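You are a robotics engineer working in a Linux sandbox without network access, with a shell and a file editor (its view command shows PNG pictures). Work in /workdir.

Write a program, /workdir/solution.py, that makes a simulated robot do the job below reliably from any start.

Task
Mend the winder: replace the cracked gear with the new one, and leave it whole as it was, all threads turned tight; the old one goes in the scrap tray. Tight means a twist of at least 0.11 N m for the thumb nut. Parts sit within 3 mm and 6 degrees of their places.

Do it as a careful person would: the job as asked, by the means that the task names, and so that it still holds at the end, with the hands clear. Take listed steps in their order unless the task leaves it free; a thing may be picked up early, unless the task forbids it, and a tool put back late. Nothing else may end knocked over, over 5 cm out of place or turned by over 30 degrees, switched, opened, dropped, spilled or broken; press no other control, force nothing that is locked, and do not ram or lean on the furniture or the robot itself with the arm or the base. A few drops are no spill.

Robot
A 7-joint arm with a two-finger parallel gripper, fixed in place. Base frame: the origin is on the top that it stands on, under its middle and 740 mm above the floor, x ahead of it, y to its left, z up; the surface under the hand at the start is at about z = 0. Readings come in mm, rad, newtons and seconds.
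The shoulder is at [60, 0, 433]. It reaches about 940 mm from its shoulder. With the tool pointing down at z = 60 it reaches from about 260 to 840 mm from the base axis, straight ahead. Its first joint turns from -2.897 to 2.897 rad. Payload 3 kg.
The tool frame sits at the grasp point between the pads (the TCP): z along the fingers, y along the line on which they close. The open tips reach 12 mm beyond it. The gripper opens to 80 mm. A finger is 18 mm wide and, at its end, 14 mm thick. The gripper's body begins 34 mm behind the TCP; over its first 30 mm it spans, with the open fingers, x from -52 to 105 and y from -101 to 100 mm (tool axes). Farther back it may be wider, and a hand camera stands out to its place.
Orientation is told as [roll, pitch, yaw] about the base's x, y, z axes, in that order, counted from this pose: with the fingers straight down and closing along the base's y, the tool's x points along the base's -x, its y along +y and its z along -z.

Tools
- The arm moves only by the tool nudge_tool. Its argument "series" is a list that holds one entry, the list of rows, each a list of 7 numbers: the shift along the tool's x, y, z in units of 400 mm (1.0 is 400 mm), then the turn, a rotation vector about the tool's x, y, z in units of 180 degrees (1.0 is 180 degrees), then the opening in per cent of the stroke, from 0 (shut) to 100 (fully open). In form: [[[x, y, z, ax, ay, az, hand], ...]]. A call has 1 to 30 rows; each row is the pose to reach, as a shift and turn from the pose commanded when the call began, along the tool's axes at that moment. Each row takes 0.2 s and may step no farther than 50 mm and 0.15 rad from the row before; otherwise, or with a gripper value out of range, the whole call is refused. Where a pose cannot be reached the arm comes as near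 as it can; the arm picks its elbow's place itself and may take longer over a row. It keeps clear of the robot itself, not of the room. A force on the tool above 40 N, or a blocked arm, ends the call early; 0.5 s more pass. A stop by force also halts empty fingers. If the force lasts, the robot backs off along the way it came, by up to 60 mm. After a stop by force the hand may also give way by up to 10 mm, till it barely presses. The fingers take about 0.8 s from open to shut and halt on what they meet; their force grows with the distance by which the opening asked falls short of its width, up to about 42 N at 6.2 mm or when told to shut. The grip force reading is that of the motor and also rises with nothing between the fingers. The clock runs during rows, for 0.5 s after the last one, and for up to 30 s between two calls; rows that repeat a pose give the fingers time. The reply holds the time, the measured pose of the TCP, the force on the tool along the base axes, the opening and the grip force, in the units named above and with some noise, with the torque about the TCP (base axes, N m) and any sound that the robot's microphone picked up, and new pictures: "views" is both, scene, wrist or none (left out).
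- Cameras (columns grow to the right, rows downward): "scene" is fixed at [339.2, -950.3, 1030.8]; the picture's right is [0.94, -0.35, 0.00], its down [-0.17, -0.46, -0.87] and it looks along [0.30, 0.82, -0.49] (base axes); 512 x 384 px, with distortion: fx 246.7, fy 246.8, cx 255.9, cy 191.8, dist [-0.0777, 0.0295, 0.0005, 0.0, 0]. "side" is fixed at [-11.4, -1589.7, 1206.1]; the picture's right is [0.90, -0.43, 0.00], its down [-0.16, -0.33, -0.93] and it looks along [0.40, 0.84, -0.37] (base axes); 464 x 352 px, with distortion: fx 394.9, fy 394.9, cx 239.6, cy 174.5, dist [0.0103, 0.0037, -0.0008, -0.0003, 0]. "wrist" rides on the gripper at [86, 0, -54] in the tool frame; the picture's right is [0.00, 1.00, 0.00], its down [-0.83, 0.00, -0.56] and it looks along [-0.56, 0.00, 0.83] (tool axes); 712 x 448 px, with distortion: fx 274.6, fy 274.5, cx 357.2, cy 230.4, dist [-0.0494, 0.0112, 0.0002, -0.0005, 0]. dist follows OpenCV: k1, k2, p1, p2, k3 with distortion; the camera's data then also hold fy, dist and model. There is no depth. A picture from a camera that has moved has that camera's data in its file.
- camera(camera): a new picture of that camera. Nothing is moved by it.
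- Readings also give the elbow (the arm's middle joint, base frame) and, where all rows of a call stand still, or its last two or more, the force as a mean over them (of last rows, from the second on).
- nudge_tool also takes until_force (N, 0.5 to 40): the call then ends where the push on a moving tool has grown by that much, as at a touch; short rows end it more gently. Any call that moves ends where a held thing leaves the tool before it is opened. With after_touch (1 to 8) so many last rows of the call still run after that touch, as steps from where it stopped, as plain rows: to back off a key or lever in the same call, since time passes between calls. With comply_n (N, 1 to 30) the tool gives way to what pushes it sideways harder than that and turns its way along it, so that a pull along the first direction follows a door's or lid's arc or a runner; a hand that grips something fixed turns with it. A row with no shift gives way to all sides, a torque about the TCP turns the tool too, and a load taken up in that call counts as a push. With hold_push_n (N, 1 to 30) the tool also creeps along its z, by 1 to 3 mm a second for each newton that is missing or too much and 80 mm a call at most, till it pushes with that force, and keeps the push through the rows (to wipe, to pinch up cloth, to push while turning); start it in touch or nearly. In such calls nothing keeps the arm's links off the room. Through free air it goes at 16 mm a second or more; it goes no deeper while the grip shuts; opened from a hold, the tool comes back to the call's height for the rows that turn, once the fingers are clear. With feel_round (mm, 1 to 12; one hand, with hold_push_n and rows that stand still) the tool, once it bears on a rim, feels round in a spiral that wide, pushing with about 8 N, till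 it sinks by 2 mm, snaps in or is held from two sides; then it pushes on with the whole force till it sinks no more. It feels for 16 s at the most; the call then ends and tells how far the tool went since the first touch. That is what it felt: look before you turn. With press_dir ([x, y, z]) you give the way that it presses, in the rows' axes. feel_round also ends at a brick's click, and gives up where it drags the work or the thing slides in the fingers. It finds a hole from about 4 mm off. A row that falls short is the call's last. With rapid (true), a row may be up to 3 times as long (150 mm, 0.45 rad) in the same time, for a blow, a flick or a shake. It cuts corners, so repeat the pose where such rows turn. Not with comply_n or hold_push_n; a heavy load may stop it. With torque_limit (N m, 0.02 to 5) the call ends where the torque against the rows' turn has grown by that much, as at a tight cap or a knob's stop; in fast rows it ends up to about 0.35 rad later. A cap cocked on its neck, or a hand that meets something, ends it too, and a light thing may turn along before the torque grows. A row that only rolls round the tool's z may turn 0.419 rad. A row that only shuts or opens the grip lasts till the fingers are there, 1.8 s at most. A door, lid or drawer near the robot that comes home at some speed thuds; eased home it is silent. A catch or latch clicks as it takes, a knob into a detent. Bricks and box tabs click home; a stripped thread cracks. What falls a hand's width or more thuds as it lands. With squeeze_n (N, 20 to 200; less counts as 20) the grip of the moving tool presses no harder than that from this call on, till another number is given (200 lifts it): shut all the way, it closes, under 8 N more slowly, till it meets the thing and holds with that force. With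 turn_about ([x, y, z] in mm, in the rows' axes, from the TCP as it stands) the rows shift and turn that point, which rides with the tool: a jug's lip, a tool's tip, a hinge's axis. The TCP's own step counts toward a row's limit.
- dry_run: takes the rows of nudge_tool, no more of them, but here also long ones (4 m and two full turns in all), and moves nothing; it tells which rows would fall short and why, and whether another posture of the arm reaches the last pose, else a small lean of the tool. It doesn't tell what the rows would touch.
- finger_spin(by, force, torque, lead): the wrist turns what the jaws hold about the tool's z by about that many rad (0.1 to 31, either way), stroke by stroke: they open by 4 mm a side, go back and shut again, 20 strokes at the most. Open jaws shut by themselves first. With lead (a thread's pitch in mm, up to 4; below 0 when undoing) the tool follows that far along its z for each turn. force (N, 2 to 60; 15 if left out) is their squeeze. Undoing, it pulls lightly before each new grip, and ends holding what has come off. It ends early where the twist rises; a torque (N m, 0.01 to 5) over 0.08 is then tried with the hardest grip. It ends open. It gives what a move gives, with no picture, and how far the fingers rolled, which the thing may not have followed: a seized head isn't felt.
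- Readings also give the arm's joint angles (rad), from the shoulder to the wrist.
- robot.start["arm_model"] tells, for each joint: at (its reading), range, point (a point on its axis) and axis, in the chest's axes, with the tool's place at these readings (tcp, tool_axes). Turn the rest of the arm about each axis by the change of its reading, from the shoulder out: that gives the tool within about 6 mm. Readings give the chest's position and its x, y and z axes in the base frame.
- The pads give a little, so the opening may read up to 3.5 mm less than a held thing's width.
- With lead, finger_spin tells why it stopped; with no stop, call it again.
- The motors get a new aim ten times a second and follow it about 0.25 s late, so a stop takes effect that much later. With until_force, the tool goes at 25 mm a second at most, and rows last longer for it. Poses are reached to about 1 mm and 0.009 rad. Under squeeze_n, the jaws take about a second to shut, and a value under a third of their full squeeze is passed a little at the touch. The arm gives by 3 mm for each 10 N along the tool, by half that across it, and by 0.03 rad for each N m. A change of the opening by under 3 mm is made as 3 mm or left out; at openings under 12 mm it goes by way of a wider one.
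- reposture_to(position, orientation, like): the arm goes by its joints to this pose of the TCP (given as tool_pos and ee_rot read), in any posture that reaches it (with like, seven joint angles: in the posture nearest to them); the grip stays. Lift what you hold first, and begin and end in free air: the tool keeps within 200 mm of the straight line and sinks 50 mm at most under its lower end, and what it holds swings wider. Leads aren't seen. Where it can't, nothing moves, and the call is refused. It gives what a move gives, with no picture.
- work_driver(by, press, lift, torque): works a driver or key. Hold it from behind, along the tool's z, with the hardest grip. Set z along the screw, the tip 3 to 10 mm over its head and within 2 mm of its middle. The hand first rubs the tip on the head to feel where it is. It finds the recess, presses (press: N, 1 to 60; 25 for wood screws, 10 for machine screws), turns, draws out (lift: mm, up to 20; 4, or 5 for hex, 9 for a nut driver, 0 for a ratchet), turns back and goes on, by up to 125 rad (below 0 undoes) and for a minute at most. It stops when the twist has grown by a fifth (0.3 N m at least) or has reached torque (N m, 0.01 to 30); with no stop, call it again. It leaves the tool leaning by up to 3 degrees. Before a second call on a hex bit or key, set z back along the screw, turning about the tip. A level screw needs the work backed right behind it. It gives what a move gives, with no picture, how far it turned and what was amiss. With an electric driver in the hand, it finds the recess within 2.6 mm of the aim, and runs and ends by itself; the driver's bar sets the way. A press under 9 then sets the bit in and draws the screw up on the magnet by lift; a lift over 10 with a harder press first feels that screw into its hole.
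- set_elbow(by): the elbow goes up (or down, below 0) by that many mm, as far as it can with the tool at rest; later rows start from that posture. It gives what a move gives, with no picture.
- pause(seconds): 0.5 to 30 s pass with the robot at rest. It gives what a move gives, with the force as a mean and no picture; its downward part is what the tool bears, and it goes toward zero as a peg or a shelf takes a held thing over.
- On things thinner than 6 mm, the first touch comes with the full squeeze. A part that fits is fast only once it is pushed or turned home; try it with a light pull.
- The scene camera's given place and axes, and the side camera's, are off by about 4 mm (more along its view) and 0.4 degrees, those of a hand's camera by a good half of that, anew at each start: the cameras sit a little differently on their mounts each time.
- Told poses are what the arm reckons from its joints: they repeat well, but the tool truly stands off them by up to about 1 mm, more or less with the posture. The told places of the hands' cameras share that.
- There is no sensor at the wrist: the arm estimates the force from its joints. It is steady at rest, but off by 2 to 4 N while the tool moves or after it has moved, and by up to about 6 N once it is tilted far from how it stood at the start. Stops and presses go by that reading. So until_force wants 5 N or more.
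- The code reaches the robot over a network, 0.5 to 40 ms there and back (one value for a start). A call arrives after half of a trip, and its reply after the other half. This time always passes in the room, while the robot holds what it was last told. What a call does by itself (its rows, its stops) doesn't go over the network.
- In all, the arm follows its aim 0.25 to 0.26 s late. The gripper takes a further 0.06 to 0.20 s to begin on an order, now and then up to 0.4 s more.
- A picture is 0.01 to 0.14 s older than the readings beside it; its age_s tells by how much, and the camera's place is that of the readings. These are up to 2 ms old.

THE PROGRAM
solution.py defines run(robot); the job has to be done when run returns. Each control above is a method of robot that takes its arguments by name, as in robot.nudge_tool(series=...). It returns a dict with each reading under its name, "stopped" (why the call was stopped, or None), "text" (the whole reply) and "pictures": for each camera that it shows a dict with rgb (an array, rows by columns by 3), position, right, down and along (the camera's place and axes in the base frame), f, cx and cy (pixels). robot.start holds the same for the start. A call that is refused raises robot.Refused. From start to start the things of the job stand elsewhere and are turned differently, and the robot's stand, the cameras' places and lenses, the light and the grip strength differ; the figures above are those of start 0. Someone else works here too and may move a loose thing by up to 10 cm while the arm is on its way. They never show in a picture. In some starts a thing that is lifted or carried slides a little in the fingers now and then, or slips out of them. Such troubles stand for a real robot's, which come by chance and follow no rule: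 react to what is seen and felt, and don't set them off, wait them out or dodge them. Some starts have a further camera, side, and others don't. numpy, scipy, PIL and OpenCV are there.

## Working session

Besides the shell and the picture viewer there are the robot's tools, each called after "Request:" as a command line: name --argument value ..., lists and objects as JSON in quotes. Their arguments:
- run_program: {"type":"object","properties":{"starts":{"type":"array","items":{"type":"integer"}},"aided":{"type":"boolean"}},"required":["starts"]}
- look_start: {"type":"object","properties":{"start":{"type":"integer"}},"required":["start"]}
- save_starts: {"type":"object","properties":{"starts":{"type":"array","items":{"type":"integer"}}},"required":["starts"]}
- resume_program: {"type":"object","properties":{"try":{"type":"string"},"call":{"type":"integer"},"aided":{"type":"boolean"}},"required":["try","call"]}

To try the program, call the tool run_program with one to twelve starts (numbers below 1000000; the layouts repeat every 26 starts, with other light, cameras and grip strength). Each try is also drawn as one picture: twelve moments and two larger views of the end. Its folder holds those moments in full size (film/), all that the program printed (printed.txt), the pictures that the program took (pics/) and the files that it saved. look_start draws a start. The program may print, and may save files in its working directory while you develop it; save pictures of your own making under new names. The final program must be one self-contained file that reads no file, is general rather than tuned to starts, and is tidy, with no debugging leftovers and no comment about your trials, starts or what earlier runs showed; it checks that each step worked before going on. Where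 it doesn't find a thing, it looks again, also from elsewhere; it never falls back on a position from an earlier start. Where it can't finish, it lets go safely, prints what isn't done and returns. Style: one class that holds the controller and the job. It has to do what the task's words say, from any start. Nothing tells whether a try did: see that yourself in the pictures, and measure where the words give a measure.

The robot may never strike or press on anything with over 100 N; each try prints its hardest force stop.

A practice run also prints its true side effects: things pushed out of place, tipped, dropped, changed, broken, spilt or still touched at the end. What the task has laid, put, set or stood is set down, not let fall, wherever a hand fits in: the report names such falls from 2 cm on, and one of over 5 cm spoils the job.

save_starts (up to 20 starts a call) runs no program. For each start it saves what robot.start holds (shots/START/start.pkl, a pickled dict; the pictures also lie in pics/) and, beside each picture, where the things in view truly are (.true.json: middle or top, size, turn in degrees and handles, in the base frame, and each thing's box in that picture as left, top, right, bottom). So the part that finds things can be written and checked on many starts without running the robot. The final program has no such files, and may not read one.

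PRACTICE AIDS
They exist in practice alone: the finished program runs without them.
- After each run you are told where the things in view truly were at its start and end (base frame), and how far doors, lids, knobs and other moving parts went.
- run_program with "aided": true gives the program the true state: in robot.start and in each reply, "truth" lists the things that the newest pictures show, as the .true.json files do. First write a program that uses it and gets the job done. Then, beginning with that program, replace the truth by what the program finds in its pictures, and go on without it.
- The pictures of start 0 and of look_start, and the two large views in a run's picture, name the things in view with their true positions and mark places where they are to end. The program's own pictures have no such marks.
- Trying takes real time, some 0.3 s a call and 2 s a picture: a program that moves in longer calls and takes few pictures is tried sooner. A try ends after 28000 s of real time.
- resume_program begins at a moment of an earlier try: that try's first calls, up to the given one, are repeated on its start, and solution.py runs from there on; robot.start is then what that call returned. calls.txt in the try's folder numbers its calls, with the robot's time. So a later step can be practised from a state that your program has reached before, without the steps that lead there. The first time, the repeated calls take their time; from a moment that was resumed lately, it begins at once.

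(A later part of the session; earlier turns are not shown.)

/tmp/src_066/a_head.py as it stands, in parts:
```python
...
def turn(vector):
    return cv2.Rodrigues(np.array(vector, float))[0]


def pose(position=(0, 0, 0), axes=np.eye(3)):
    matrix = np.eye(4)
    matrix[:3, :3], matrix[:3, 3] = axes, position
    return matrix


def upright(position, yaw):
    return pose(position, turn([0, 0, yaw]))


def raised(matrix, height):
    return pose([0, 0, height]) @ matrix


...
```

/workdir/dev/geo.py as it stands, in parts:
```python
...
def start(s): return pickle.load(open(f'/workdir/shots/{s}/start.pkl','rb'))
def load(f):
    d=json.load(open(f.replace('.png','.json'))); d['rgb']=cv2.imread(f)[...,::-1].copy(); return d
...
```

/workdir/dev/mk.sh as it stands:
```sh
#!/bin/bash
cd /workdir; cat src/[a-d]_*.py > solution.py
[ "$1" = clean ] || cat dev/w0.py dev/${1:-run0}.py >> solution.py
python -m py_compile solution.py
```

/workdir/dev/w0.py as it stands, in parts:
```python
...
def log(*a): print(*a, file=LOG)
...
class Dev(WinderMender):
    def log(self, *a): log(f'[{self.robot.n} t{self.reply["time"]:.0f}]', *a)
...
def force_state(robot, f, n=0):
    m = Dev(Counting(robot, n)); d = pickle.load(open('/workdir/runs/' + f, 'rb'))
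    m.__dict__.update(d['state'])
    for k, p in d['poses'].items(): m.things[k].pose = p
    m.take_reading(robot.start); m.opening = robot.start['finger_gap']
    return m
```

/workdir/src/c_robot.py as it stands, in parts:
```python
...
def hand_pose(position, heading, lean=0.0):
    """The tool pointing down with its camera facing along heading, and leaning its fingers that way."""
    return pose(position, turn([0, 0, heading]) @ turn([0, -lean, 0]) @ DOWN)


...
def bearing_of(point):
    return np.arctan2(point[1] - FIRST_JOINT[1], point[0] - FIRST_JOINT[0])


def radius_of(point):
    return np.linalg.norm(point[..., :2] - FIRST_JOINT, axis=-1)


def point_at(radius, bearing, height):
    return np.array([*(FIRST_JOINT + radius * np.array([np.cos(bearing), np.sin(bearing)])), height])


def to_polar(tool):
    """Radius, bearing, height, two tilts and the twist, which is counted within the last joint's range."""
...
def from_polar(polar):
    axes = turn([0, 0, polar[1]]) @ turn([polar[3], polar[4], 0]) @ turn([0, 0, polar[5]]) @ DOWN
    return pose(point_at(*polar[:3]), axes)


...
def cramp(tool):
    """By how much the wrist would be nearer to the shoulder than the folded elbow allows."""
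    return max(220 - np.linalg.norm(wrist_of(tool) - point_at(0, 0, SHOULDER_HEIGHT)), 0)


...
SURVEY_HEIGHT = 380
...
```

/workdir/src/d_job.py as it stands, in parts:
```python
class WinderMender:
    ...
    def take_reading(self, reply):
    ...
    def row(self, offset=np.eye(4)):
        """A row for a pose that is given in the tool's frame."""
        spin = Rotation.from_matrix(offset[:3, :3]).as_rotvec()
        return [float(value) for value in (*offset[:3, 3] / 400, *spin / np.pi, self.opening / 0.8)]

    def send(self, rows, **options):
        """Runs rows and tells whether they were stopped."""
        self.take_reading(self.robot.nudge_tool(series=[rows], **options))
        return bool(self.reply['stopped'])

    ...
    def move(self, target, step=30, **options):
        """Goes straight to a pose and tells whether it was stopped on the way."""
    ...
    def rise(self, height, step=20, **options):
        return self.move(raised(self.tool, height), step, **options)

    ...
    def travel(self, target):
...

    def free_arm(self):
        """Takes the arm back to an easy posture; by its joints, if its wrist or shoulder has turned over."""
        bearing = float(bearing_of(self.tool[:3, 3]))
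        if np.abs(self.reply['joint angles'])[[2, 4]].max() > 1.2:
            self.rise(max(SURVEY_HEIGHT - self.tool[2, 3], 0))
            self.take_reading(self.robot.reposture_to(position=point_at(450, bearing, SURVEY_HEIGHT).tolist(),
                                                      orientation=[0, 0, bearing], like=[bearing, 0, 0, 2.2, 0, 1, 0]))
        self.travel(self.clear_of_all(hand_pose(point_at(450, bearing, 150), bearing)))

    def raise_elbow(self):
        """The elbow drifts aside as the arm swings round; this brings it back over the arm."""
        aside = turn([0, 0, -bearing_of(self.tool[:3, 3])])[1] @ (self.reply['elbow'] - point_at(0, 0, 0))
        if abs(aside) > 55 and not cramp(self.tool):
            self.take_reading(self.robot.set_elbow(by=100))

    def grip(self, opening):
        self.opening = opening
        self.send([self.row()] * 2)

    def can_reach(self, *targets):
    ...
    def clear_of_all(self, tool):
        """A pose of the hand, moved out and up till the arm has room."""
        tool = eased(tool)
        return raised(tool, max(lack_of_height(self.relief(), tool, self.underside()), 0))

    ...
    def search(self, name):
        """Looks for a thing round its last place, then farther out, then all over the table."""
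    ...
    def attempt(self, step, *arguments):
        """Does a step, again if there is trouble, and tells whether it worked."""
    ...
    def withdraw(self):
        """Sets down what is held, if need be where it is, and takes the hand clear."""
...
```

```bash
cd /workdir; sed -n 120,145p runs/074_start528/calls.txt | tr '\n' ';'; ls runs/074_start528; cat > dev/x1.py <<'E'
def run(robot):
    m = force_state(robot, '073_start528/state2.pkl', 140)
    m.opening = 0
    def q(tag): print(tag, to_polar(m.tool), np.array(m.reply['joint angles']), m.reply['elbow'], 'cramp %.0f' % cramp(m.tool), [l for l in m.reply['text'].split('\n') if 'short' in l or 'elbow' in l][:2])
    def dry(tag, offs):
        r = robot.dry_run(series=[[m.row(np.linalg.inv(m.tool) @ o) for o in offs]]); print('  dry', tag, r['text'][:330].replace('\n', ' | '))
    q('start')
    dry('up', [raised(m.tool, h) for h in range(15, 130, 15)])
    dry('up5', [raised(m.tool, h) for h in range(5, 130, 5)])
    m.take_reading(robot.set_elbow(by=100)); q('elbow up')
    dry('up', [raised(m.tool, h) for h in range(15, 130, 15)])
    m.take_reading(robot.set_elbow(by=100)); q('elbow up')
    dry('up', [raised(m.tool, h) for h in range(15, 130, 15)])
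    for _ in range(5):
        m.rise(18); q('rise')
E
bash dev/mk.sh x1
```

```text
120 204.8 s nudge_tool;121 206.1 s nudge_tool;122 206.8 s nudge_tool;123 207.5 s dry_run;124 207.5 s dry_run;125 207.5 s dry_run;126 207.5 s dry_run;127 208.4 s nudge_tool;128 211.1 s nudge_tool;129 211.8 s nudge_tool;130 212.5 s nudge_tool;131 216.2 s nudge_tool;132 216.9 s nudge_tool;133 217.7 s nudge_tool;134 219.1 s nudge_tool;135 219.8 s nudge_tool;136 221.2 s nudge_tool;137 223.5 s nudge_tool;138 223.7 s dry_run;139 224.5 s nudge_tool;140 225.2 s nudge_tool;141 226.0 s nudge_tool;142 226.8 s nudge_tool;143 227.6 s nudge_tool;144 228.3 s nudge_tool;145 229.2 s nudge_tool;calls.txt
film
film.png
log.txt
pics
printed.txt
solution.py
v130.pkl
v132.pkl
v135.pkl
v140.pkl
v142.pkl
v144.pkl
v146.pkl
v148.pkl
v150.pkl
v152.pkl
```

Request:
resume_program --try "074_start528" --call 140

```text
start 528: the program ran to its end; ended at 231 s after 11 calls; force stops 0; side effects: yw crank is still touched; picture: runs/075_start528/film.png
truly, at the start (base frame, mm): new gear middle [170.0, -174.0, 22.0], turned 160.0 degrees; bobbin middle [358.0, 160.0, 77.0], turned -135.0 degrees; crank middle [285.0, 87.0, 78.0], turned -135.0 degrees; cracked gear middle [300.0, 103.0, 43.0], turned -135.0 degrees; scrap tray top [580.0, 495.0, 4.0], turned -135.0 degrees; scrap tray middle [580.0, 495.0, 11.0], turned -135.0 degrees; leaflet middle [651.0, 109.0, 133.0], turned -135.0 degrees
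truly, at the end (base frame, mm): new gear middle [170.0, -174.0, 22.0], turned 160.0 degrees; bobbin middle [358.0, 160.0, 77.0], turned -135.0 degrees; crank middle [285.0, 89.0, 106.0], turned -135.0 degrees; cracked gear middle [300.0, 103.0, 43.0], turned -135.0 degrees; scrap tray top [580.0, 495.0, 4.0], turned -135.0 degrees; leaflet middle [651.0, 109.0, 133.0], turned -135.0 degrees; weaving cone middle [340.0, -353.0, 75.0], turned -135.0 degrees
w 1: the arm would meet the robot's body; short by 15.0 mm and 0.0 rad; another posture of the arm reaches the last pose)
  dry up5 would fall short: row 1, 2, 3, 4, 5, 6, 7, 8, 9, 10, 11, 12, 13, 14, 15, 16, 17, 18, 19, 20, 21, 22, 23, 24, 25 (row 1: the arm would meet the robot's body; short by 5.0 mm and 0.0 rad; another posture of the arm reaches the last pose)
elbow up [219.17   0.34 115.9    0.53   0.1   -1.38] [-1.23  0.55  0.86  3.03 -0.38  0.19  1.08] [189.1, -177.1, 675.1] cramp 9 ['elbow: [189.1, -177.1, 675.1]']
  dry up would fall short: row 1, 2, 3, 4, 5, 6, 7, 8 (row 1: the arm would meet the robot's body; short by 15.0 mm and 0.0 rad; another posture of the arm reaches the last pose)
elbow up [219.17   0.34 115.9    0.53   0.1   -1.38] [-1.23  0.55  0.86  3.03 -0.38  0.19  1.08] [189.1, -177.1, 675.1] cramp 9 ['elbow: [189.1, -177.1, 675.1]']
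  dry up would fall short: row 1, 2, 3, 4, 5, 6, 7, 8 (row 1: the arm would meet the robot's body; short by 15.0 mm and 0.0 rad; another posture of the arm reaches the last pose)
rise [219.17   0.34 115.9    0.53   0.1   -1.38] [-1.23  0.55  0.86  3.03 -0.38  0.19  1.08] [189.1, -177.1, 675.1] cramp 9 ['elbow: [189.1, -177.1, 675.1]', "out of reach, approached as far as the arm can: row 1 (row 1: the arm would meet the robot's body; short by 18.0 mm and 0.0 rad)"]
rise [219.17   0.34 115.9    0.53   0.1   -1.38] [-1.23  0.55  0.86  3.03 -0.38  0.19  1.08] [189.1, -177.1, 675.1] cramp 9 ['elbow: [189.1, -177.1, 675.1]', "out of reach, approached as far as the arm can: row 1 (row 1: the arm would meet the robot's body; short by 18.0 mm and 0.0 rad)"]
rise [219.17   0.34 115.9    0.53   0.1   -1.38] [-1.23  0.55  0.86  3.03 -0.38  0.19  1.08] [189.1, -177.1, 675.1] cramp 9 ['elbow: [189.1, -177.1, 675.1]', "out of reach, approached as far as the arm can: row 1 (row 1: the arm would meet the robot's body; short by 18.0 mm and 0.0 rad)"]
rise [219.17   0.34 115.9    0.53   0.1   -1.38] [-1.23  0.55  0.86  3.03 -0.38  0.19  1.08] [189.1, -177.1, 675.1] cramp 9 ['elbow: [189.1, -177.1, 675.1]', "out of reach, approached as far as the arm can: row 1 (row 1: the arm would meet the robot's body; short by 18.0 mm and 0.0 rad)"]
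rise [219.17   0.34 115.9    0.53   0.1   -1.38] [-1.23  0.55  0.86  3.03 -0.38  0.19  1.08] [189.1, -177.1, 675.1] cramp 9 ['elbow: [189.1, -177.1, 675.1]', "out of reach, approached as far as the arm can: row 1 (row 1: the arm would meet the robot's body; short by 18.0 mm and 0.0 rad)"]
```

```bash
cd /workdir; cat > dev/x1.py <<'E'
def run(robot):
    m = force_state(robot, '073_start528/state2.pkl', 140)
    m.opening = 0
    def q(tag): log(tag, to_polar(m.tool), np.array(m.reply['joint angles']), m.reply['elbow'], 'cramp %.0f' % cramp(m.tool), [l[-70:] for l in m.reply['text'].split('\n') if 'short' in l][:2])
    def dry(tag, offs):
        r = robot.dry_run(series=[[m.row(np.linalg.inv(m.tool) @ o) for o in offs]]); log('  dry', tag, r['text'][:130].replace('\n', ' | '))
    q('start'); log(robot.start.get('arm_model'))
    b = bearing_of(m.tool[:3, 3])
    for tag, d in dict(out=(1, 0, 0), inn=(-1, 0, 0), left=(0, 1, 0), right=(0, -1, 0), down=(0, 0, -1), outup=(0.7, 0, 0.7), leftup=(0, 0.7, 0.7), rightup=(0, -0.7, 0.7)).items():
        dry(tag, [pose(turn([0, 0, b]) @ d * h) @ m.tool for h in (10, 20, 30, 40)])
    for k in range(3):
        for s in (1, -1):
            dry(f'turn {k} {s}', [pose(m.tool[:3, 3], turn(turn([0, 0, b])[:, k] * s * a) @ m.tool[:3, :3]) for a in (0.05, 0.1, 0.15, 0.2)])
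    m.send([m.row()], views='both')
    m.rise(-8); q('down')
    m.take_reading(robot.set_elbow(by=100)); q('elbow up')
    dry('up', [raised(m.tool, h) for h in range(15, 130, 15)])
    m.take_reading(robot.set_elbow(by=100)); q('elbow up')
    dry('up', [raised(m.tool, h) for h in range(15, 130, 15)])
    for _ in range(5):
        m.rise(18); q('rise')
E
bash dev/mk.sh x1
```

```text
(no output)
```

Request:
resume_program --try "074_start528" --call 140

```text
start 528: the program ran to its end; ended at 234 s after 25 calls; force stops 0; side effects: yw crank is still touched; picture: runs/076_start528/film.png
truly, at the start (base frame, mm): new gear middle [170.0, -174.0, 22.0], turned 160.0 degrees; bobbin middle [358.0, 160.0, 77.0], turned -135.0 degrees; crank middle [285.0, 87.0, 78.0], turned -135.0 degrees; cracked gear middle [300.0, 103.0, 43.0], turned -135.0 degrees; scrap tray top [580.0, 495.0, 4.0], turned -135.0 degrees; scrap tray middle [580.0, 495.0, 11.0], turned -135.0 degrees; leaflet middle [651.0, 109.0, 133.0], turned -135.0 degrees
truly, at the end (base frame, mm): new gear middle [170.0, -174.0, 22.0], turned 160.0 degrees; bobbin middle [358.0, 160.0, 77.0], turned -135.0 degrees; crank middle [286.0, 89.0, 188.0], turned -135.0 degrees; cracked gear middle [300.0, 103.0, 43.0], turned -135.0 degrees; scrap tray top [580.0, 495.0, 4.0], turned -135.0 degrees; leaflet middle [651.0, 109.0, 133.0], turned -135.0 degrees
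```

```bash
cd /workdir; cut -c1-900 runs/076_start528/log.txt; ls runs/076_start528/pics | tail
```

```text
start [219.17   0.34 115.9    0.53   0.1   -1.38] [-1.23  0.55  0.86  3.03 -0.38  0.19  1.08] [189.1, -177.1, 675.1] cramp 9 []
{'at': [0.72676, 0.05393, 0.00192, 2.31884, -0.00017, 0.76847, 0.72885], 'range': [[-2.86234, 2.86234], [-1.72788, 1.72788], [-2.86234, 2.86234], [0.10472, 3.03687], [-2.86234, 2.86234], [-0.57596, 3.12414], [-3.64774, 2.07694]], 'point': [[60.0, 0.0, 0.0], [60.0, 0.0, 0.0], [72.7, 11.3, 315.6], [134.2, 66.2, 311.1], [377.6, 283.4, 92.4], [377.6, 283.4, 92.4], [443.3, 342.1, -14.6]], 'axis': [[0.0, 0.0, 1.0], [-0.6644, 0.7474, 0.0], [0.0403, 0.0359, 0.9985], [-0.6659, 0.7461, 0.0001], [0.5186, 0.4629, -0.7188], [-0.666, 0.746, -0.0001], [0.0001, 0.0, -1.0]], 'slides': [False, False, False, False, False, False, False], 'tcp': [443.3, 342.1, -114.6], 'tool_axes': [[-1.0, 0.0001, -0.0001], [0.0001, 1.0, 0.0], [0.0001, 0.0, -1.0]]}
  dry out every row is in reach
  dry inn would fall short: row 1, 2, 3, 4 (row 1: the arm would meet the robot's body; short by 10.0 mm and 0.0 rad; no clear posture reach
  dry left would fall short: row 1, 2, 3, 4 (row 1: the arm would meet the robot's body; short by 10.0 mm and 0.0 rad; another posture of the
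  dry right every row is in reach
  dry down every row is in reach
  dry outup every row is in reach
  dry leftup would fall short: row 1, 2, 3, 4 (row 1: the arm would meet the robot's body; short by 10.0 mm and 0.0 rad; another posture of the
  dry rightup would fall short: row 1, 2, 3, 4 (row 1: the arm would meet the robot's body; short by 10.0 mm and 0.0 rad; another posture of the
  dry turn 0 1 every row is in reach
  dry turn 0 -1 would fall short: row 2, 3, 4 (row 2: the arm would meet the robot's body; short by 0.0 mm and 0.105 rad; another posture of the a
  dry turn 1 1 every row is in reach
  dry turn 1 -1 would fall short: row 1, 2, 3, 4 (row 1: the arm would meet the robot's body; short by 0.0 mm and 0.052 rad; another posture of th
  dry turn 2 1 every row is in reach
  dry turn 2 -1 would fall short: row 1, 2, 3, 4 (row 1: the arm would meet the robot's body; short by 0.0 mm and 0.052 rad; another posture of th
down [219.32   0.33 108.9    0.53   0.11  -1.38] [-1.17  0.56  0.8   3.02 -0.39  0.17  1.08] [199.9, -177.1, 669.0] cramp 5 []
elbow up [219.57   0.33 108.5    0.53   0.1   -1.38] [-0.41  0.3   0.55  2.93  1.13  0.38  0.04] [224.9, -23.9, 714.0] cramp 5 []
  dry up every row is in reach
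elbow up [219.23   0.33 108.4    0.53   0.11  -1.38] [-0.41  0.3   0.55  2.93  1.13  0.38  0.04] [224.9, -23.9, 714.0] cramp 5 []
  dry up every row is in reach
rise [218.29   0.34 126.2    0.53   0.1   -1.38] [-0.4   0.19  0.56  2.97  1.1   0.46  0.11] [196.2, -9.9, 730.0] cramp 15 []
rise [219.07   0.34 144.6    0.53   0.1   -1.38] [-0.4   0.07  0.56  3.    1.06  0.54  0.17] [163.0, 4.0, 743.0] cramp 23 []
rise [218.64   0.34 162.4    0.54   0.1   -1.39] [-0.39 -0.04  0.56  3.03  1.02  0.63  0.23] [129.1, 19.0, 752.1] cramp 31 []
rise [218.98   0.34 180.6    0.53   0.1   -1.37] [-0.89 -0.27  1.11  3.03  1.13  0.85  0.18] [87.0, 83.8, 747.0] cramp 36 []
rise [219.61   0.34 198.6    0.53   0.1   -1.38] [-0.94 -0.51  1.19  3.03  1.19  1.09  0.18] [47.1, 148.1, 723.9] cramp 39 []
171_wrist.json
171_wrist.png
186_scene.json
186_scene.png
186_wrist.json
186_wrist.png
```

```bash
cd /workdir; tail -n 28 runs/073_start528/log.txt | grep -v measure | cut -c1-330; python - <<'E'
import glob, json, re, numpy as np
seen = {}
for f in glob.glob('shots/*/pics/*scene*.true.json') + glob.glob('shots/*/*scene*.true.json'):
    s = int(f.split('/')[1]); d = json.load(open(f))
    things = d if isinstance(d, list) else d.get('things', d)
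    for t in things:
        if t['name'] == 'cracked gear':
            c = t['centre']; seen[s % 26] = (c[:2], t['yaw'], round(np.hypot(c[0]-60, c[1])))
for k in sorted(seen): print(k, seen[k])
E
grep -h -A1 "short" runs/06[3-9]_*/log.txt | grep -o "(row [0-9]*: [^;]*" | sed 's/row [0-9]*//' | sort | uniq -c
```

```text
   <399> t666.9 n4 [300.7, 103.0, 82.6] yaw 90.2 gap 25.6 F [-1.8, 1.0, -1.0] T 0.07 grip 27.9 
   <400> t668.6 n6 [300.8, 103.1, 82.6] yaw 81.2 gap 26.8 F [0.9, 2.4, 0.4] T 0.45 grip 28.1 
   <401> t669.9 n2 [300.8, 103.1, 82.5] yaw 80.2 gap 36.8 F [-0.7, 2.3, -0.1] T 0.11 grip 0.1 
   <402> t670.6 n1 [301.0, 103.0, 82.5] yaw 90.1 gap 36.8 F [-1.8, 0.1, 0.8] T -0.07 grip 0.0 
   <403> t671.3 n1 [300.9, 103.0, 82.5] yaw 89.9 gap 36.8 F [-1.6, 0.1, 0.7] T -0.06 grip 0.0 
[404 t673] === step 9 done
   cpu 2.8 mount [-0.85  1.57  3.27]
   [405] nudge_tool {}  tool_pos: [307.2, 107.7, 152.7] | force: [-1.4, 2.1, -0.9] | out of reach, approached as far as the arm can: row 1 (row 1: the arm would meet the robot's body; short by 19.0 mm and 0.017 rad)
[405 t674]   travel [680.     0.76 260.    -0.     0.15   0.  ] q [-0.19  0.09  0.36  3.03 -0.8   0.04 -0.59]
[405 t674] TROUBLE the arm did not get through
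[407 t678]   travel [450.     0.41 150.    -0.     0.     0.  ] q [ 0.    0.35  0.34  2.53 -0.39  0.29  0.28]
[410 t682]   travel [680.     0.76 260.    -0.     0.15   0.  ] q [ 0.46  0.71  0.38  1.5  -0.26  1.14  0.15]
[412 t683] === step 10 done
   cpu 0.5 mount [-0.85  1.57  3.27]
[414 t687]   travel [305.85   0.43 170.    -0.     0.    -0.45] q [ 0.17  0.02  0.24  3.   -0.05  0.13  0.48]
[417 t692]   travel [305.85   0.43 170.    -0.     0.     1.15] q [ 0.09  0.02  0.34  3.   -0.01  0.13 -1.15]
[418 t693] === step 11 done
   cpu 0.9 mount [-0.85  1.57  3.27]
[420 t696] LEFT []
0 ([548.0, 251.0], 45.0, 549)
1 ([615.0, -160.0], 0.0, 578)
2 ([615.0, -260.0], 0.0, 613)
3 ([477.0, 251.0], 45.0, 487)
4 ([548.0, 322.0], 45.0, 585)
5 ([615.0, -160.0], 0.0, 578)
6 ([565.0, -210.0], 0.0, 547)
7 ([615.0, -260.0], 0.0, 613)
8 ([300.0, 103.0], -135.0, 261)
9 ([477.0, 180.0], 45.0, 454)
10 ([515.0, -260.0], 0.0, 524)
11 ([300.0, 103.0], -135.0, 261)
12 ([615.0, -160.0], 0.0, 578)
13 ([513.0, 216.0], 45.0, 502)
14 ([515.0, -260.0], 0.0, 524)
15 ([615.0, -160.0], 0.0, 578)
16 ([565.0, -260.0], 0.0, 568)
17 ([210.0, 565.0], 90.0, 585)
18 ([615.0, -160.0], 0.0, 578)
19 ([565.0, -260.0], 0.0, 568)
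20 ([210.0, 465.0], 90.0, 489)
21 ([565.0, -160.0], 0.0, 530)
22 ([515.0, -260.0], 0.0, 524)
23 ([615.0, -260.0], 0.0, 613)
24 ([548.0, 251.0], 45.0, 549)
25 ([210.0, 515.0], 90.0, 536)
      2 (: joint 4 at its end (1 is at the shoulder)
      1 (: joint 4, 6 at its end (1 is at the shoulder)
      1 (: joint 4, 7 at its end (1 is at the shoulder)
      2 (: joint 5, 6, 7 at its end (1 is at the shoulder)
      1 (: the arm is stretched
      2 (: the arm would meet the robot's body
```

```bash
cd /workdir; python - <<'E'
import glob, re, numpy as np, pickle
P = r'\((-?[\d.]+),(-?[\d.]+),(-?[\d.]+) y(-?[\d.]+) t([\d.]+)\)'
rows = []
for f in sorted(glob.glob('runs/0[5-7]*_start*/log.txt')):
    if int(f[5:8]) < 55: continue
    L = open(f).read().split('\n'); s = int(f.split('start')[1].split('/')[0])
    gear = None
    for i, l in enumerate(L):
        if 'measure new gear' in l:
            m = re.search(P, l); gear = list(map(float, m.groups())) if m else gear
        if 'let go crank' in l:
            c = list(map(float, re.search(P, l).groups()))
            if c[2] < 40 or gear is None: continue
            F = eval(re.findall(r'\[[^\]]*\]', l.split(')')[1])[0])
            after = next((x for x in L[i+1:i+5] if 'measure crank' in x), None)
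            if not after: continue
            a = list(map(float, re.search(P, after).groups()))
            y = np.radians(c[3]); d = np.array(c[:2]) - gear[:2]
            hold = next((x for x in L[i::-1] if 'grasp crank' in x), '')
            h = re.search('hold ' + P, hold)
            rows.append((s % 26, s, d @ [np.cos(y), np.sin(y)], d @ [-np.sin(y), np.cos(y)], c[2], c[4], (c[3]-gear[3]+45) % 90 - 45, F[2], a[4], float(h.group(4)) if h else 0, float(h.group(5)) if h else 0))
rows = np.array(rows); np.set_printoptions(precision=1, suppress=True, linewidth=200, threshold=100000)
bad = rows[:, 8] > 16
print(len(rows), bad.sum()); print('layout start along side z tilt dyaw Fz after holdyaw holdtilt')
print(rows[bad]); print('good mean', rows[~bad].mean(0), '\nstd', rows[~bad].std(0)); print('bad mean', rows[bad].mean(0))
print(np.histogram(rows[:, 8], [0, 2, 4, 6, 8, 12, 16, 20, 30, 50]))
E
```

```text
41 5
layout start along side z tilt dyaw Fz after holdyaw holdtilt
[[  6.  344.   -0.8  -0.6  56.9   0.6   0.3  -1.4  34.9 -15.    0. ]
 [  2.  392.   -0.5  -1.4  56.    0.7   0.2   0.6  24.8 -15.    0. ]
 [ 22.  412.    0.2  -0.   56.7   0.2   0.2   1.1  35.2 -15.    0. ]
 [ 15.  457.   -0.6  -0.7  56.8   0.3   0.3   2.9  34.1 -15.    0. ]
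 [  9.  477.    0.1  -0.8  56.5   0.6   0.1   2.4  25.   -0.    0. ]]
good mean [  9.9 430.9   0.   -0.   56.6   0.5   0.1   0.1  11.6  -5.8   1.8] 
std [ 6.4 46.   0.6  0.5  0.4  0.3  0.3  0.9  1.3 28.6  7.2]
bad mean [ 10.8 416.4  -0.3  -0.7  56.6   0.5   0.2   1.1  30.8 -12.    0. ]
(array([ 0,  0,  0,  0, 26, 10,  0,  2,  3]), array([ 0,  2,  4,  6,  8, 12, 16, 20, 30, 50]))
```

```bash
cd /workdir; cp -r src /tmp/src_072; cat dev/ed.py; python - <<'E'
import sys; sys.path.insert(0, 'dev')
from ed import *
f = 'src/d_job.py'
s = open(f).read()
old = s[s.index('    def free_arm(self):'):s.index('    def grip(self, opening):')]
new = '''    def free_arm(self):
        """Takes the arm back to an easy posture; by its joints, if its wrist or shoulder has turned over."""
        bearing = float(bearing_of(self.tool[:3, 3]))
        if np.abs(self.reply['joint angles'])[[2, 4]].max() > 1.2:
            self.rise(max(SURVEY_HEIGHT - self.tool[2, 3], 0))
            self.take_reading(self.robot.reposture_to(position=point_at(450, bearing, SURVEY_HEIGHT).tolist(),
                                                      orientation=[0, 0, bearing], like=[bearing, 0, 0, 2.2, 0, 1, 0]))
        elif radius_of(self.tool[:3, 3]) < 350:  # Close to the robot's body, the elbow needs some room to move.
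            self.move(from_polar(to_polar(self.tool) + [7, 0, 0, 0, 0, 0]), until_force=8)
            self.raise_elbow()
        self.travel(self.clear_of_all(hand_pose(point_at(450, bearing, 150), bearing)))

    def raise_elbow(self):
        """The elbow drifts aside as the arm swings round; this brings it back over the arm."""
        aside = turn([0, 0, -bearing_of(self.tool[:3, 3])])[1] @ (self.reply['elbow'] - point_at(0, 0, 0))
        if abs(aside) > 55:
            self.take_reading(self.robot.set_elbow(by=100))

'''
open(f, 'w').write(s.replace(old, new))
E
cat > dev/x1.py <<'E'
def run(robot):
    m = force_state(robot, '073_start528/state2.pkl', 140)
    m.things['nut'].pose = upright([420, -140, 0], np.radians(-157))
    d = pickle.load(open('/workdir/runs/074_start528/v140.pkl', 'rb'))
    m.held = 'crank'; m.held_width = robot.start['finger_gap']; m.opening = 0; m.stuck = True
    m.things['crank'].pose = d['poses']['crank']; m.in_hand = np.linalg.inv(m.tool) @ d['poses']['crank']
    steps = m.steps()[3:4]
    while steps and m.attempt(*steps[0][1:]): steps.pop(0)
    m.withdraw()
    print('LEFT', [s[0] for s in steps]); m.log('LEFT', [s[0] for s in steps])
E
bash dev/mk.sh x1
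```

```text
def sub(f,a,b,n=1):
    f='/workdir/src/'+f if not f.startswith('/') else f
    s=open(f).read()
    assert s.count(a)>=1,('missing',a)
    assert n!=1 or s.count(a)==1,('many',a)
    open(f,'w').write(s.replace(a,b))
def fn(f,name,text):
    "replace a def (method or function) by text"
    import re
    f='/workdir/src/'+f; s=open(f).read()
    m=re.search(r'^( *)def '+name+r'\(',s,re.M); ind=m.group(1)
    e=re.search(r'^'+(r' {0,%d}'%len(ind))+r'[^ \n]',s[m.end():].split('\n',1)[1],re.M)
    end=len(s) if e is None else m.end()+len(s[m.end():].split('\n',1)[0])+1+e.start()
    old=s[m.start():end]; gap=old[len(old.rstrip('\n')):]
    open(f,'w').write(s[:m.start()]+(text.strip('\n')+gap if text.strip() else '')+s[end:])
```

Request:
resume_program --try "074_start528" --call 140

```text
start 528: the program ran to its end; ended at 251 s after 16 calls; force stops 0; side effects: none; picture: runs/077_start528/film.png
truly, at the start (base frame, mm): new gear middle [170.0, -174.0, 22.0], turned 160.0 degrees; bobbin middle [358.0, 160.0, 77.0], turned -135.0 degrees; crank middle [285.0, 87.0, 78.0], turned -135.0 degrees; cracked gear middle [300.0, 103.0, 43.0], turned -135.0 degrees; scrap tray top [580.0, 495.0, 4.0], turned -135.0 degrees; scrap tray middle [580.0, 495.0, 11.0], turned -135.0 degrees; leaflet middle [651.0, 109.0, 133.0], turned -135.0 degrees
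truly, at the end (base frame, mm): new gear middle [170.0, -174.0, 22.0], turned 160.0 degrees; bobbin middle [358.0, 160.0, 77.0], turned -135.0 degrees; crank middle [420.0, 356.0, 23.0], turned -22.0 degrees; cracked gear middle [300.0, 103.0, 43.0], turned -135.0 degrees; scrap tray top [580.0, 495.0, 4.0], turned -135.0 degrees; scrap tray middle [580.0, 495.0, 11.0], turned -135.0 degrees; leaflet middle [651.0, 109.0, 133.0], turned -135.0 degrees
LEFT []
```

```bash
cd /workdir; cut -c1-300 runs/077_start528/log.txt; bash dev/mk.sh; python -c "
print([26*k+8 for k in range(21,27)], [26*k+11 for k in range(21,26)])"
```

```text
[141 t226]   measure crank v141 0.95 (300.2,103.4,84.0 y-135.2 t0.5) moved [-0.55 -0.27 -0.03] 
[145 t234]   travel [450.     0.34 150.    -0.     0.     0.  ] q [ 0.33  0.33  0.01  2.54 -0.01  0.27  0.01]
[148 t239]   travel [515.76   0.73  63.6   -0.1    0.54   0.19] q [ 0.65  0.84  0.12  1.8  -0.2   1.06 -0.03]
[149 t240]   measure crank v149 0.96 (402.3,362.9,32.2 y-22.7 t0.2) moved [ 1.02 -0.04 -0.31] 
   [151] nudge_tool {'until_force': 6} STOP tool_pos: [443.0, 345.4, 33.2] | force: [0.4, 0.1, -0.6] | stopped in row 8: the force on the tool changed by as much as was asked; the commanded pose now lies on the row's line, as far along as the tool got
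[151 t244]   let go crank (402.0,363.9,1.5 y-22.7 t0.2) [0.4, 0.1, -0.6] [0.05, -0.06, 0.0] [0.651, 0.92, 0.112, 1.754, -0.208, 1.03, -0.024]
[154 t247]   measure crank v154 0.72 (402.0,364.2,0.4 y-22.5 t0.2) moved [0.5  0.48 0.38] 
[154 t247] === step 3 done
   cpu 0.6 mount [-0.85  1.57  3.27]
[156 t251] LEFT []
[554, 580, 606, 632, 658, 684] [557, 583, 609, 635, 661]
```

Request:
run_program --starts '[529,528,554,580,606,632,658,557,583,609,635,661]'

```text
start 529: the program ran to its end; ended at 690 s after 409 calls; force stops 0; side effects: none; picture: runs/078_start529/film.png
truly, at the start (base frame, mm): new gear middle [745.0, 391.0, 22.0], turned 45.0 degrees; bobbin middle [420.0, 123.0, 77.0], turned 45.0 degrees; crank middle [493.0, 196.0, 78.0], turned 45.0 degrees; thumb nut middle [477.0, 180.0, 76.0], turned 45.0 degrees; cracked gear middle [477.0, 180.0, 43.0], turned 45.0 degrees; scrap tray top [198.0, -212.0, 4.0], turned 45.0 degrees; leaflet middle [258.0, 334.0, 133.0], turned 60.0 degrees
truly, at the end (base frame, mm): new gear middle [477.0, 180.0, 43.0], turned -134.0 degrees; bobbin middle [420.0, 123.0, 77.0], turned 41.0 degrees; crank middle [492.0, 195.0, 78.0], turned 46.0 degrees; thumb nut middle [477.0, 180.0, 76.0], turned 110.0 degrees; cracked gear middle [199.0, -213.0, 26.0], turned -45.0 degrees; scrap tray top [198.0, -212.0, 4.0], turned 45.0 degrees; leaflet middle [258.0, 334.0, 133.0], turned 60.0 degrees
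Trouble: the crank lies differently.
The nut holds a twist of 0.42 N m.
LEFT []

start 528: the program ran to its end; ended at 691 s after 408 calls; force stops 0; side effects: none; picture: runs/078_start528/film.png
truly, at the start (base frame, mm): new gear middle [170.0, -174.0, 22.0], turned 160.0 degrees; bobbin middle [358.0, 160.0, 77.0], turned -135.0 degrees; crank middle [285.0, 87.0, 78.0], turned -135.0 degrees; cracked gear middle [300.0, 103.0, 43.0], turned -135.0 degrees; scrap tray top [580.0, 495.0, 4.0], turned -135.0 degrees; scrap tray middle [580.0, 495.0, 11.0], turned -135.0 degrees; leaflet middle [651.0, 109.0, 133.0], turned -135.0 degrees
truly, at the end (base frame, mm): new gear middle [301.0, 103.0, 43.0], turned -136.0 degrees; bobbin middle [358.0, 160.0, 77.0], turned -134.0 degrees; crank middle [286.0, 87.0, 78.0], turned -136.0 degrees; thumb nut middle [300.0, 103.0, 76.0], turned -68.0 degrees; cracked gear middle [579.0, 495.0, 26.0], turned -112.0 degrees; scrap tray top [580.0, 495.0, 4.0], turned -135.0 degrees; leaflet middle [651.0, 109.0, 133.0], turned -135.0 degrees
Trouble: the arm did not get through.
The nut holds a twist of 0.40 N m.
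LEFT []

start 554: the program ran to its end; ended at 708 s after 422 calls; force stops 0; side effects: none; picture: runs/078_start554/film.png
truly, at the start (base frame, mm): new gear middle [170.0, -174.0, 22.0], turned 160.0 degrees; bobbin middle [358.0, 160.0, 77.0], turned -135.0 degrees; crank middle [285.0, 87.0, 78.0], turned -135.0 degrees; cracked gear middle [301.0, 103.0, 43.0], turned -135.0 degrees; scrap tray top [580.0, 495.0, 4.0], turned -135.0 degrees; weaving cone middle [339.0, -354.0, 75.0], turned -135.0 degrees; leaflet middle [651.0, 109.0, 133.0], turned -135.0 degrees; weaving cone middle [240.0, -396.0, 75.0], turned -135.0 degrees
truly, at the end (base frame, mm): new gear middle [301.0, 102.0, 43.0], turned -136.0 degrees; bobbin middle [358.0, 160.0, 77.0], turned -131.0 degrees; crank middle [285.0, 87.0, 78.0], turned -136.0 degrees; thumb nut middle [301.0, 103.0, 76.0], turned -69.0 degrees; cracked gear middle [579.0, 497.0, 26.0], turned -112.0 degrees; scrap tray top [580.0, 495.0, 4.0], turned -135.0 degrees; leaflet middle [651.0, 109.0, 133.0], turned -135.0 degrees
Trouble: the arm did not get through.
The nut holds a twist of 0.27 N m.
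Trouble: the arm did not get through.
LEFT []

start 580: the program ran to its end; ended at 709 s after 416 calls; force stops 0; side effects: none; picture: runs/078_start580/film.png
truly, at the start (base frame, mm): new gear middle [170.0, -174.0, 22.0], turned 160.0 degrees; bobbin middle [358.0, 160.0, 77.0], turned -135.0 degrees; crank middle [285.0, 87.0, 78.0], turned -135.0 degrees; cracked gear middle [300.0, 103.0, 43.0], turned -135.0 degrees; scrap tray top [580.0, 495.0, 4.0], turned -135.0 degrees; leaflet middle [651.0, 109.0, 133.0], turned -135.0 degrees
truly, at the end (base frame, mm): new gear middle [300.0, 102.0, 43.0], turned -138.0 degrees; bobbin middle [357.0, 160.0, 77.0], turned -126.0 degrees; crank middle [285.0, 87.0, 78.0], turned -138.0 degrees; thumb nut middle [300.0, 103.0, 76.0], turned -70.0 degrees; cracked gear middle [581.0, 496.0, 26.0], turned -113.0 degrees; scrap tray top [580.0, 495.0, 4.0], turned -135.0 degrees; leaflet middle [651.0, 109.0, 133.0], turned -135.0 degrees
Trouble: the arm did not get through.
The nut holds a twist of 0.39 N m.
LEFT []

start 606: the program ran to its end; ended at 697 s after 407 calls; force stops 0; side effects: none; picture: runs/078_start606/film.png
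truly, at the start (base frame, mm): new gear middle [170.0, -174.0, 22.0], turned 160.0 degrees; bobbin middle [358.0, 160.0, 77.0], turned -135.0 degrees; crank middle [285.0, 87.0, 78.0], turned -135.0 degrees; cracked gear middle [301.0, 103.0, 43.0], turned -135.0 degrees; scrap tray top [580.0, 495.0, 4.0], turned -135.0 degrees; leaflet middle [651.0, 109.0, 133.0], turned -135.0 degrees; weaving cone middle [339.0, -354.0, 75.0], turned -135.0 degrees
truly, at the end (base frame, mm): new gear middle [300.0, 102.0, 43.0], turned -135.0 degrees; bobbin middle [358.0, 160.0, 77.0], turned -135.0 degrees; crank middle [285.0, 87.0, 78.0], turned -135.0 degrees; thumb nut middle [301.0, 103.0, 76.0], turned -70.0 degrees; cracked gear middle [581.0, 496.0, 26.0], turned -112.0 degrees; scrap tray top [580.0, 495.0, 4.0], turned -135.0 degrees; leaflet middle [651.0, 109.0, 133.0], turned -135.0 degrees
The nut holds a twist of 0.31 N m.
LEFT []

start 632: the program ran to its end; ended at 694 s after 407 calls; force stops 0; side effects: none; picture: runs/078_start632/film.png
truly, at the start (base frame, mm): new gear middle [170.0, -174.0, 22.0], turned 160.0 degrees; bobbin middle [358.0, 160.0, 77.0], turned -135.0 degrees; crank middle [285.0, 87.0, 78.0], turned -135.0 degrees; cracked gear middle [301.0, 103.0, 43.0], turned -135.0 degrees; scrap tray top [580.0, 495.0, 4.0], turned -135.0 degrees; leaflet middle [651.0, 109.0, 133.0], turned -135.0 degrees; scrap tray middle [580.0, 495.0, 11.0], turned -135.0 degrees
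truly, at the end (base frame, mm): new gear middle [301.0, 103.0, 43.0], turned -135.0 degrees; bobbin middle [358.0, 160.0, 77.0], turned -134.0 degrees; crank middle [286.0, 87.0, 78.0], turned -135.0 degrees; thumb nut middle [301.0, 103.0, 76.0], turned -70.0 degrees; cracked gear middle [580.0, 493.0, 26.0], turned -113.0 degrees; scrap tray top [580.0, 495.0, 4.0], turned -135.0 degrees; leaflet middle [651.0, 109.0, 133.0], turned -135.0 degrees
The nut holds a twist of 0.46 N m.
Trouble: the arm did not get through.
LEFT []

start 658: the program ran to its end; ended at 685 s after 412 calls; force stops 0; side effects: none; picture: runs/078_start658/film.png
truly, at the start (base frame, mm): new gear middle [170.0, -174.0, 22.0], turned 160.0 degrees; bobbin middle [358.0, 160.0, 77.0], turned -135.0 degrees; crank middle [285.0, 87.0, 78.0], turned -135.0 degrees; thumb nut middle [300.0, 103.0, 76.0], turned -135.0 degrees; cracked gear middle [300.0, 103.0, 43.0], turned -135.0 degrees; scrap tray top [580.0, 495.0, 4.0], turned -135.0 degrees; weaving cone middle [340.0, -353.0, 75.0], turned -135.0 degrees; leaflet middle [651.0, 109.0, 133.0], turned -135.0 degrees; weaving cone middle [241.0, -396.0, 75.0], turned -135.0 degrees
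truly, at the end (base frame, mm): new gear middle [300.0, 102.0, 43.0], turned -133.0 degrees; bobbin middle [358.0, 160.0, 77.0], turned -136.0 degrees; crank middle [286.0, 87.0, 78.0], turned -134.0 degrees; thumb nut middle [300.0, 103.0, 76.0], turned -69.0 degrees; cracked gear middle [580.0, 493.0, 26.0], turned -112.0 degrees; scrap tray top [580.0, 495.0, 4.0], turned -135.0 degrees; leaflet middle [651.0, 109.0, 133.0], turned -135.0 degrees
The nut holds a twist of 0.52 N m.
Trouble: the arm did not get through.
LEFT []

start 557: the program ran to its end; ended at 727 s after 429 calls; force stops 0; side effects: none; picture: runs/078_start557/film.png
truly, at the start (base frame, mm): new gear middle [236.0, -133.0, 22.0], turned -56.0 degrees; bobbin middle [358.0, 160.0, 77.0], turned -135.0 degrees; crank middle [285.0, 87.0, 78.0], turned -135.0 degrees; cracked gear middle [300.0, 103.0, 43.0], turned -135.0 degrees; scrap tray top [580.0, 495.0, 4.0], turned -135.0 degrees; weaving cone middle [340.0, -353.0, 75.0], turned -135.0 degrees; leaflet middle [659.0, 73.0, 133.0], turned -123.0 degrees; weaving cone middle [241.0, -396.0, 75.0], turned -135.0 degrees
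truly, at the end (base frame, mm): new gear middle [300.0, 102.0, 43.0], turned -45.0 degrees; bobbin middle [358.0, 160.0, 77.0], turned 74.0 degrees; crank middle [286.0, 87.0, 78.0], turned -135.0 degrees; thumb nut middle [300.0, 103.0, 76.0], turned -69.0 degrees; cracked gear middle [578.0, 494.0, 26.0], turned -112.0 degrees; scrap tray top [580.0, 495.0, 4.0], turned -135.0 degrees; leaflet middle [659.0, 73.0, 133.0], turned -123.0 degrees
The nut holds a twist of 0.65 N m.
Trouble: the arm did not get through.
LEFT []

start 583: the program ran to its end; ended at 874 s after 524 calls; force stops 0; side effects: none; picture: runs/078_start583/film.png
truly, at the start (base frame, mm): new gear middle [236.0, -133.0, 22.0], turned -56.0 degrees; bobbin middle [358.0, 160.0, 77.0], turned -135.0 degrees; crank middle [285.0, 87.0, 78.0], turned -135.0 degrees; cracked gear middle [300.0, 103.0, 43.0], turned -135.0 degrees; scrap tray top [580.0, 495.0, 4.0], turned -135.0 degrees; leaflet middle [659.0, 73.0, 133.0], turned -123.0 degrees
truly, at the end (base frame, mm): new gear middle [301.0, 102.0, 43.0], turned 47.0 degrees; bobbin middle [358.0, 160.0, 77.0], turned -141.0 degrees; crank middle [286.0, 86.0, 78.0], turned -133.0 degrees; thumb nut middle [300.0, 103.0, 76.0], turned -69.0 degrees; cracked gear middle [581.0, 496.0, 26.0], turned -113.0 degrees; scrap tray top [580.0, 495.0, 4.0], turned -135.0 degrees; leaflet middle [668.0, 69.0, 133.0], turned -120.0 degrees
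Trouble: the crank slipped out of the fingers.
Trouble: the crank slipped out of the fingers.
The nut holds a twist of 0.22 N m.
Trouble: the arm did not get through.
LEFT []

start 609: the program ran to its end; ended at 669 s after 398 calls; force stops 0; side effects: none; picture: runs/078_start609/film.png
truly, at the start (base frame, mm): new gear middle [236.0, -133.0, 22.0], turned -56.0 degrees; bobbin middle [358.0, 160.0, 77.0], turned -135.0 degrees; crank middle [285.0, 87.0, 78.0], turned -135.0 degrees; cracked gear middle [300.0, 103.0, 43.0], turned -135.0 degrees; scrap tray top [580.0, 495.0, 4.0], turned -135.0 degrees; leaflet middle [659.0, 73.0, 133.0], turned -123.0 degrees
truly, at the end (base frame, mm): new gear middle [300.0, 103.0, 43.0], turned -46.0 degrees; bobbin middle [358.0, 160.0, 77.0], turned -135.0 degrees; crank middle [285.0, 87.0, 78.0], turned -136.0 degrees; thumb nut middle [300.0, 103.0, 76.0], turned -69.0 degrees; cracked gear middle [580.0, 496.0, 26.0], turned -112.0 degrees; scrap tray top [580.0, 495.0, 4.0], turned -135.0 degrees; leaflet middle [659.0, 73.0, 133.0], turned -123.0 degrees
The nut holds a twist of 0.28 N m.
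LEFT []

start 635: the program ran to its end; ended at 649 s after 382 calls; force stops 2, the hardest at 40 N; side effects: none; picture: runs/078_start635/film.png
truly, at the start (base frame, mm): new gear middle [236.0, -133.0, 22.0], turned -56.0 degrees; bobbin middle [358.0, 160.0, 77.0], turned -135.0 degrees; crank middle [285.0, 87.0, 78.0], turned -135.0 degrees; thumb nut middle [300.0, 103.0, 76.0], turned -135.0 degrees; cracked gear middle [300.0, 103.0, 43.0], turned -135.0 degrees; scrap tray top [580.0, 495.0, 4.0], turned -135.0 degrees
truly, at the end (base frame, mm): new gear middle [301.0, 103.0, 43.0], turned -45.0 degrees; bobbin middle [357.0, 160.0, 77.0], turned -135.0 degrees; crank middle [286.0, 87.0, 78.0], turned -135.0 degrees; thumb nut middle [300.0, 103.0, 76.0], turned -68.0 degrees; cracked gear middle [578.0, 495.0, 26.0], turned -103.0 degrees; scrap tray top [580.0, 495.0, 4.0], turned -135.0 degrees; leaflet middle [659.0, 73.0, 133.0], turned -123.0 degrees
The nut holds a twist of 0.30 N m.
Trouble: the arm did not get through.
LEFT []

start 661: the program ran to its end; ended at 750 s after 460 calls; force stops 0; side effects: none; picture: runs/078_start661/film.png
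truly, at the start (base frame, mm): new gear middle [236.0, -133.0, 22.0], turned -56.0 degrees; bobbin middle [358.0, 160.0, 77.0], turned -135.0 degrees; crank middle [285.0, 87.0, 78.0], turned -135.0 degrees; thumb nut middle [300.0, 103.0, 76.0], turned -135.0 degrees; cracked gear middle [300.0, 103.0, 43.0], turned -135.0 degrees; scrap tray top [580.0, 495.0, 4.0], turned -135.0 degrees
truly, at the end (base frame, mm): new gear middle [301.0, 102.0, 43.0], turned -45.0 degrees; bobbin middle [357.0, 160.0, 77.0], turned -135.0 degrees; crank middle [286.0, 87.0, 78.0], turned -135.0 degrees; thumb nut middle [300.0, 103.0, 76.0], turned -70.0 degrees; cracked gear middle [579.0, 494.0, 26.0], turned -112.0 degrees; scrap tray top [580.0, 495.0, 4.0], turned -135.0 degrees; leaflet middle [659.0, 73.0, 133.0], turned -123.0 degrees
Trouble: the crank lies differently.
Trouble: the crank slipped out of the fingers.
The nut holds a twist of 0.27 N m.
Trouble: the arm did not get through.
LEFT []
```

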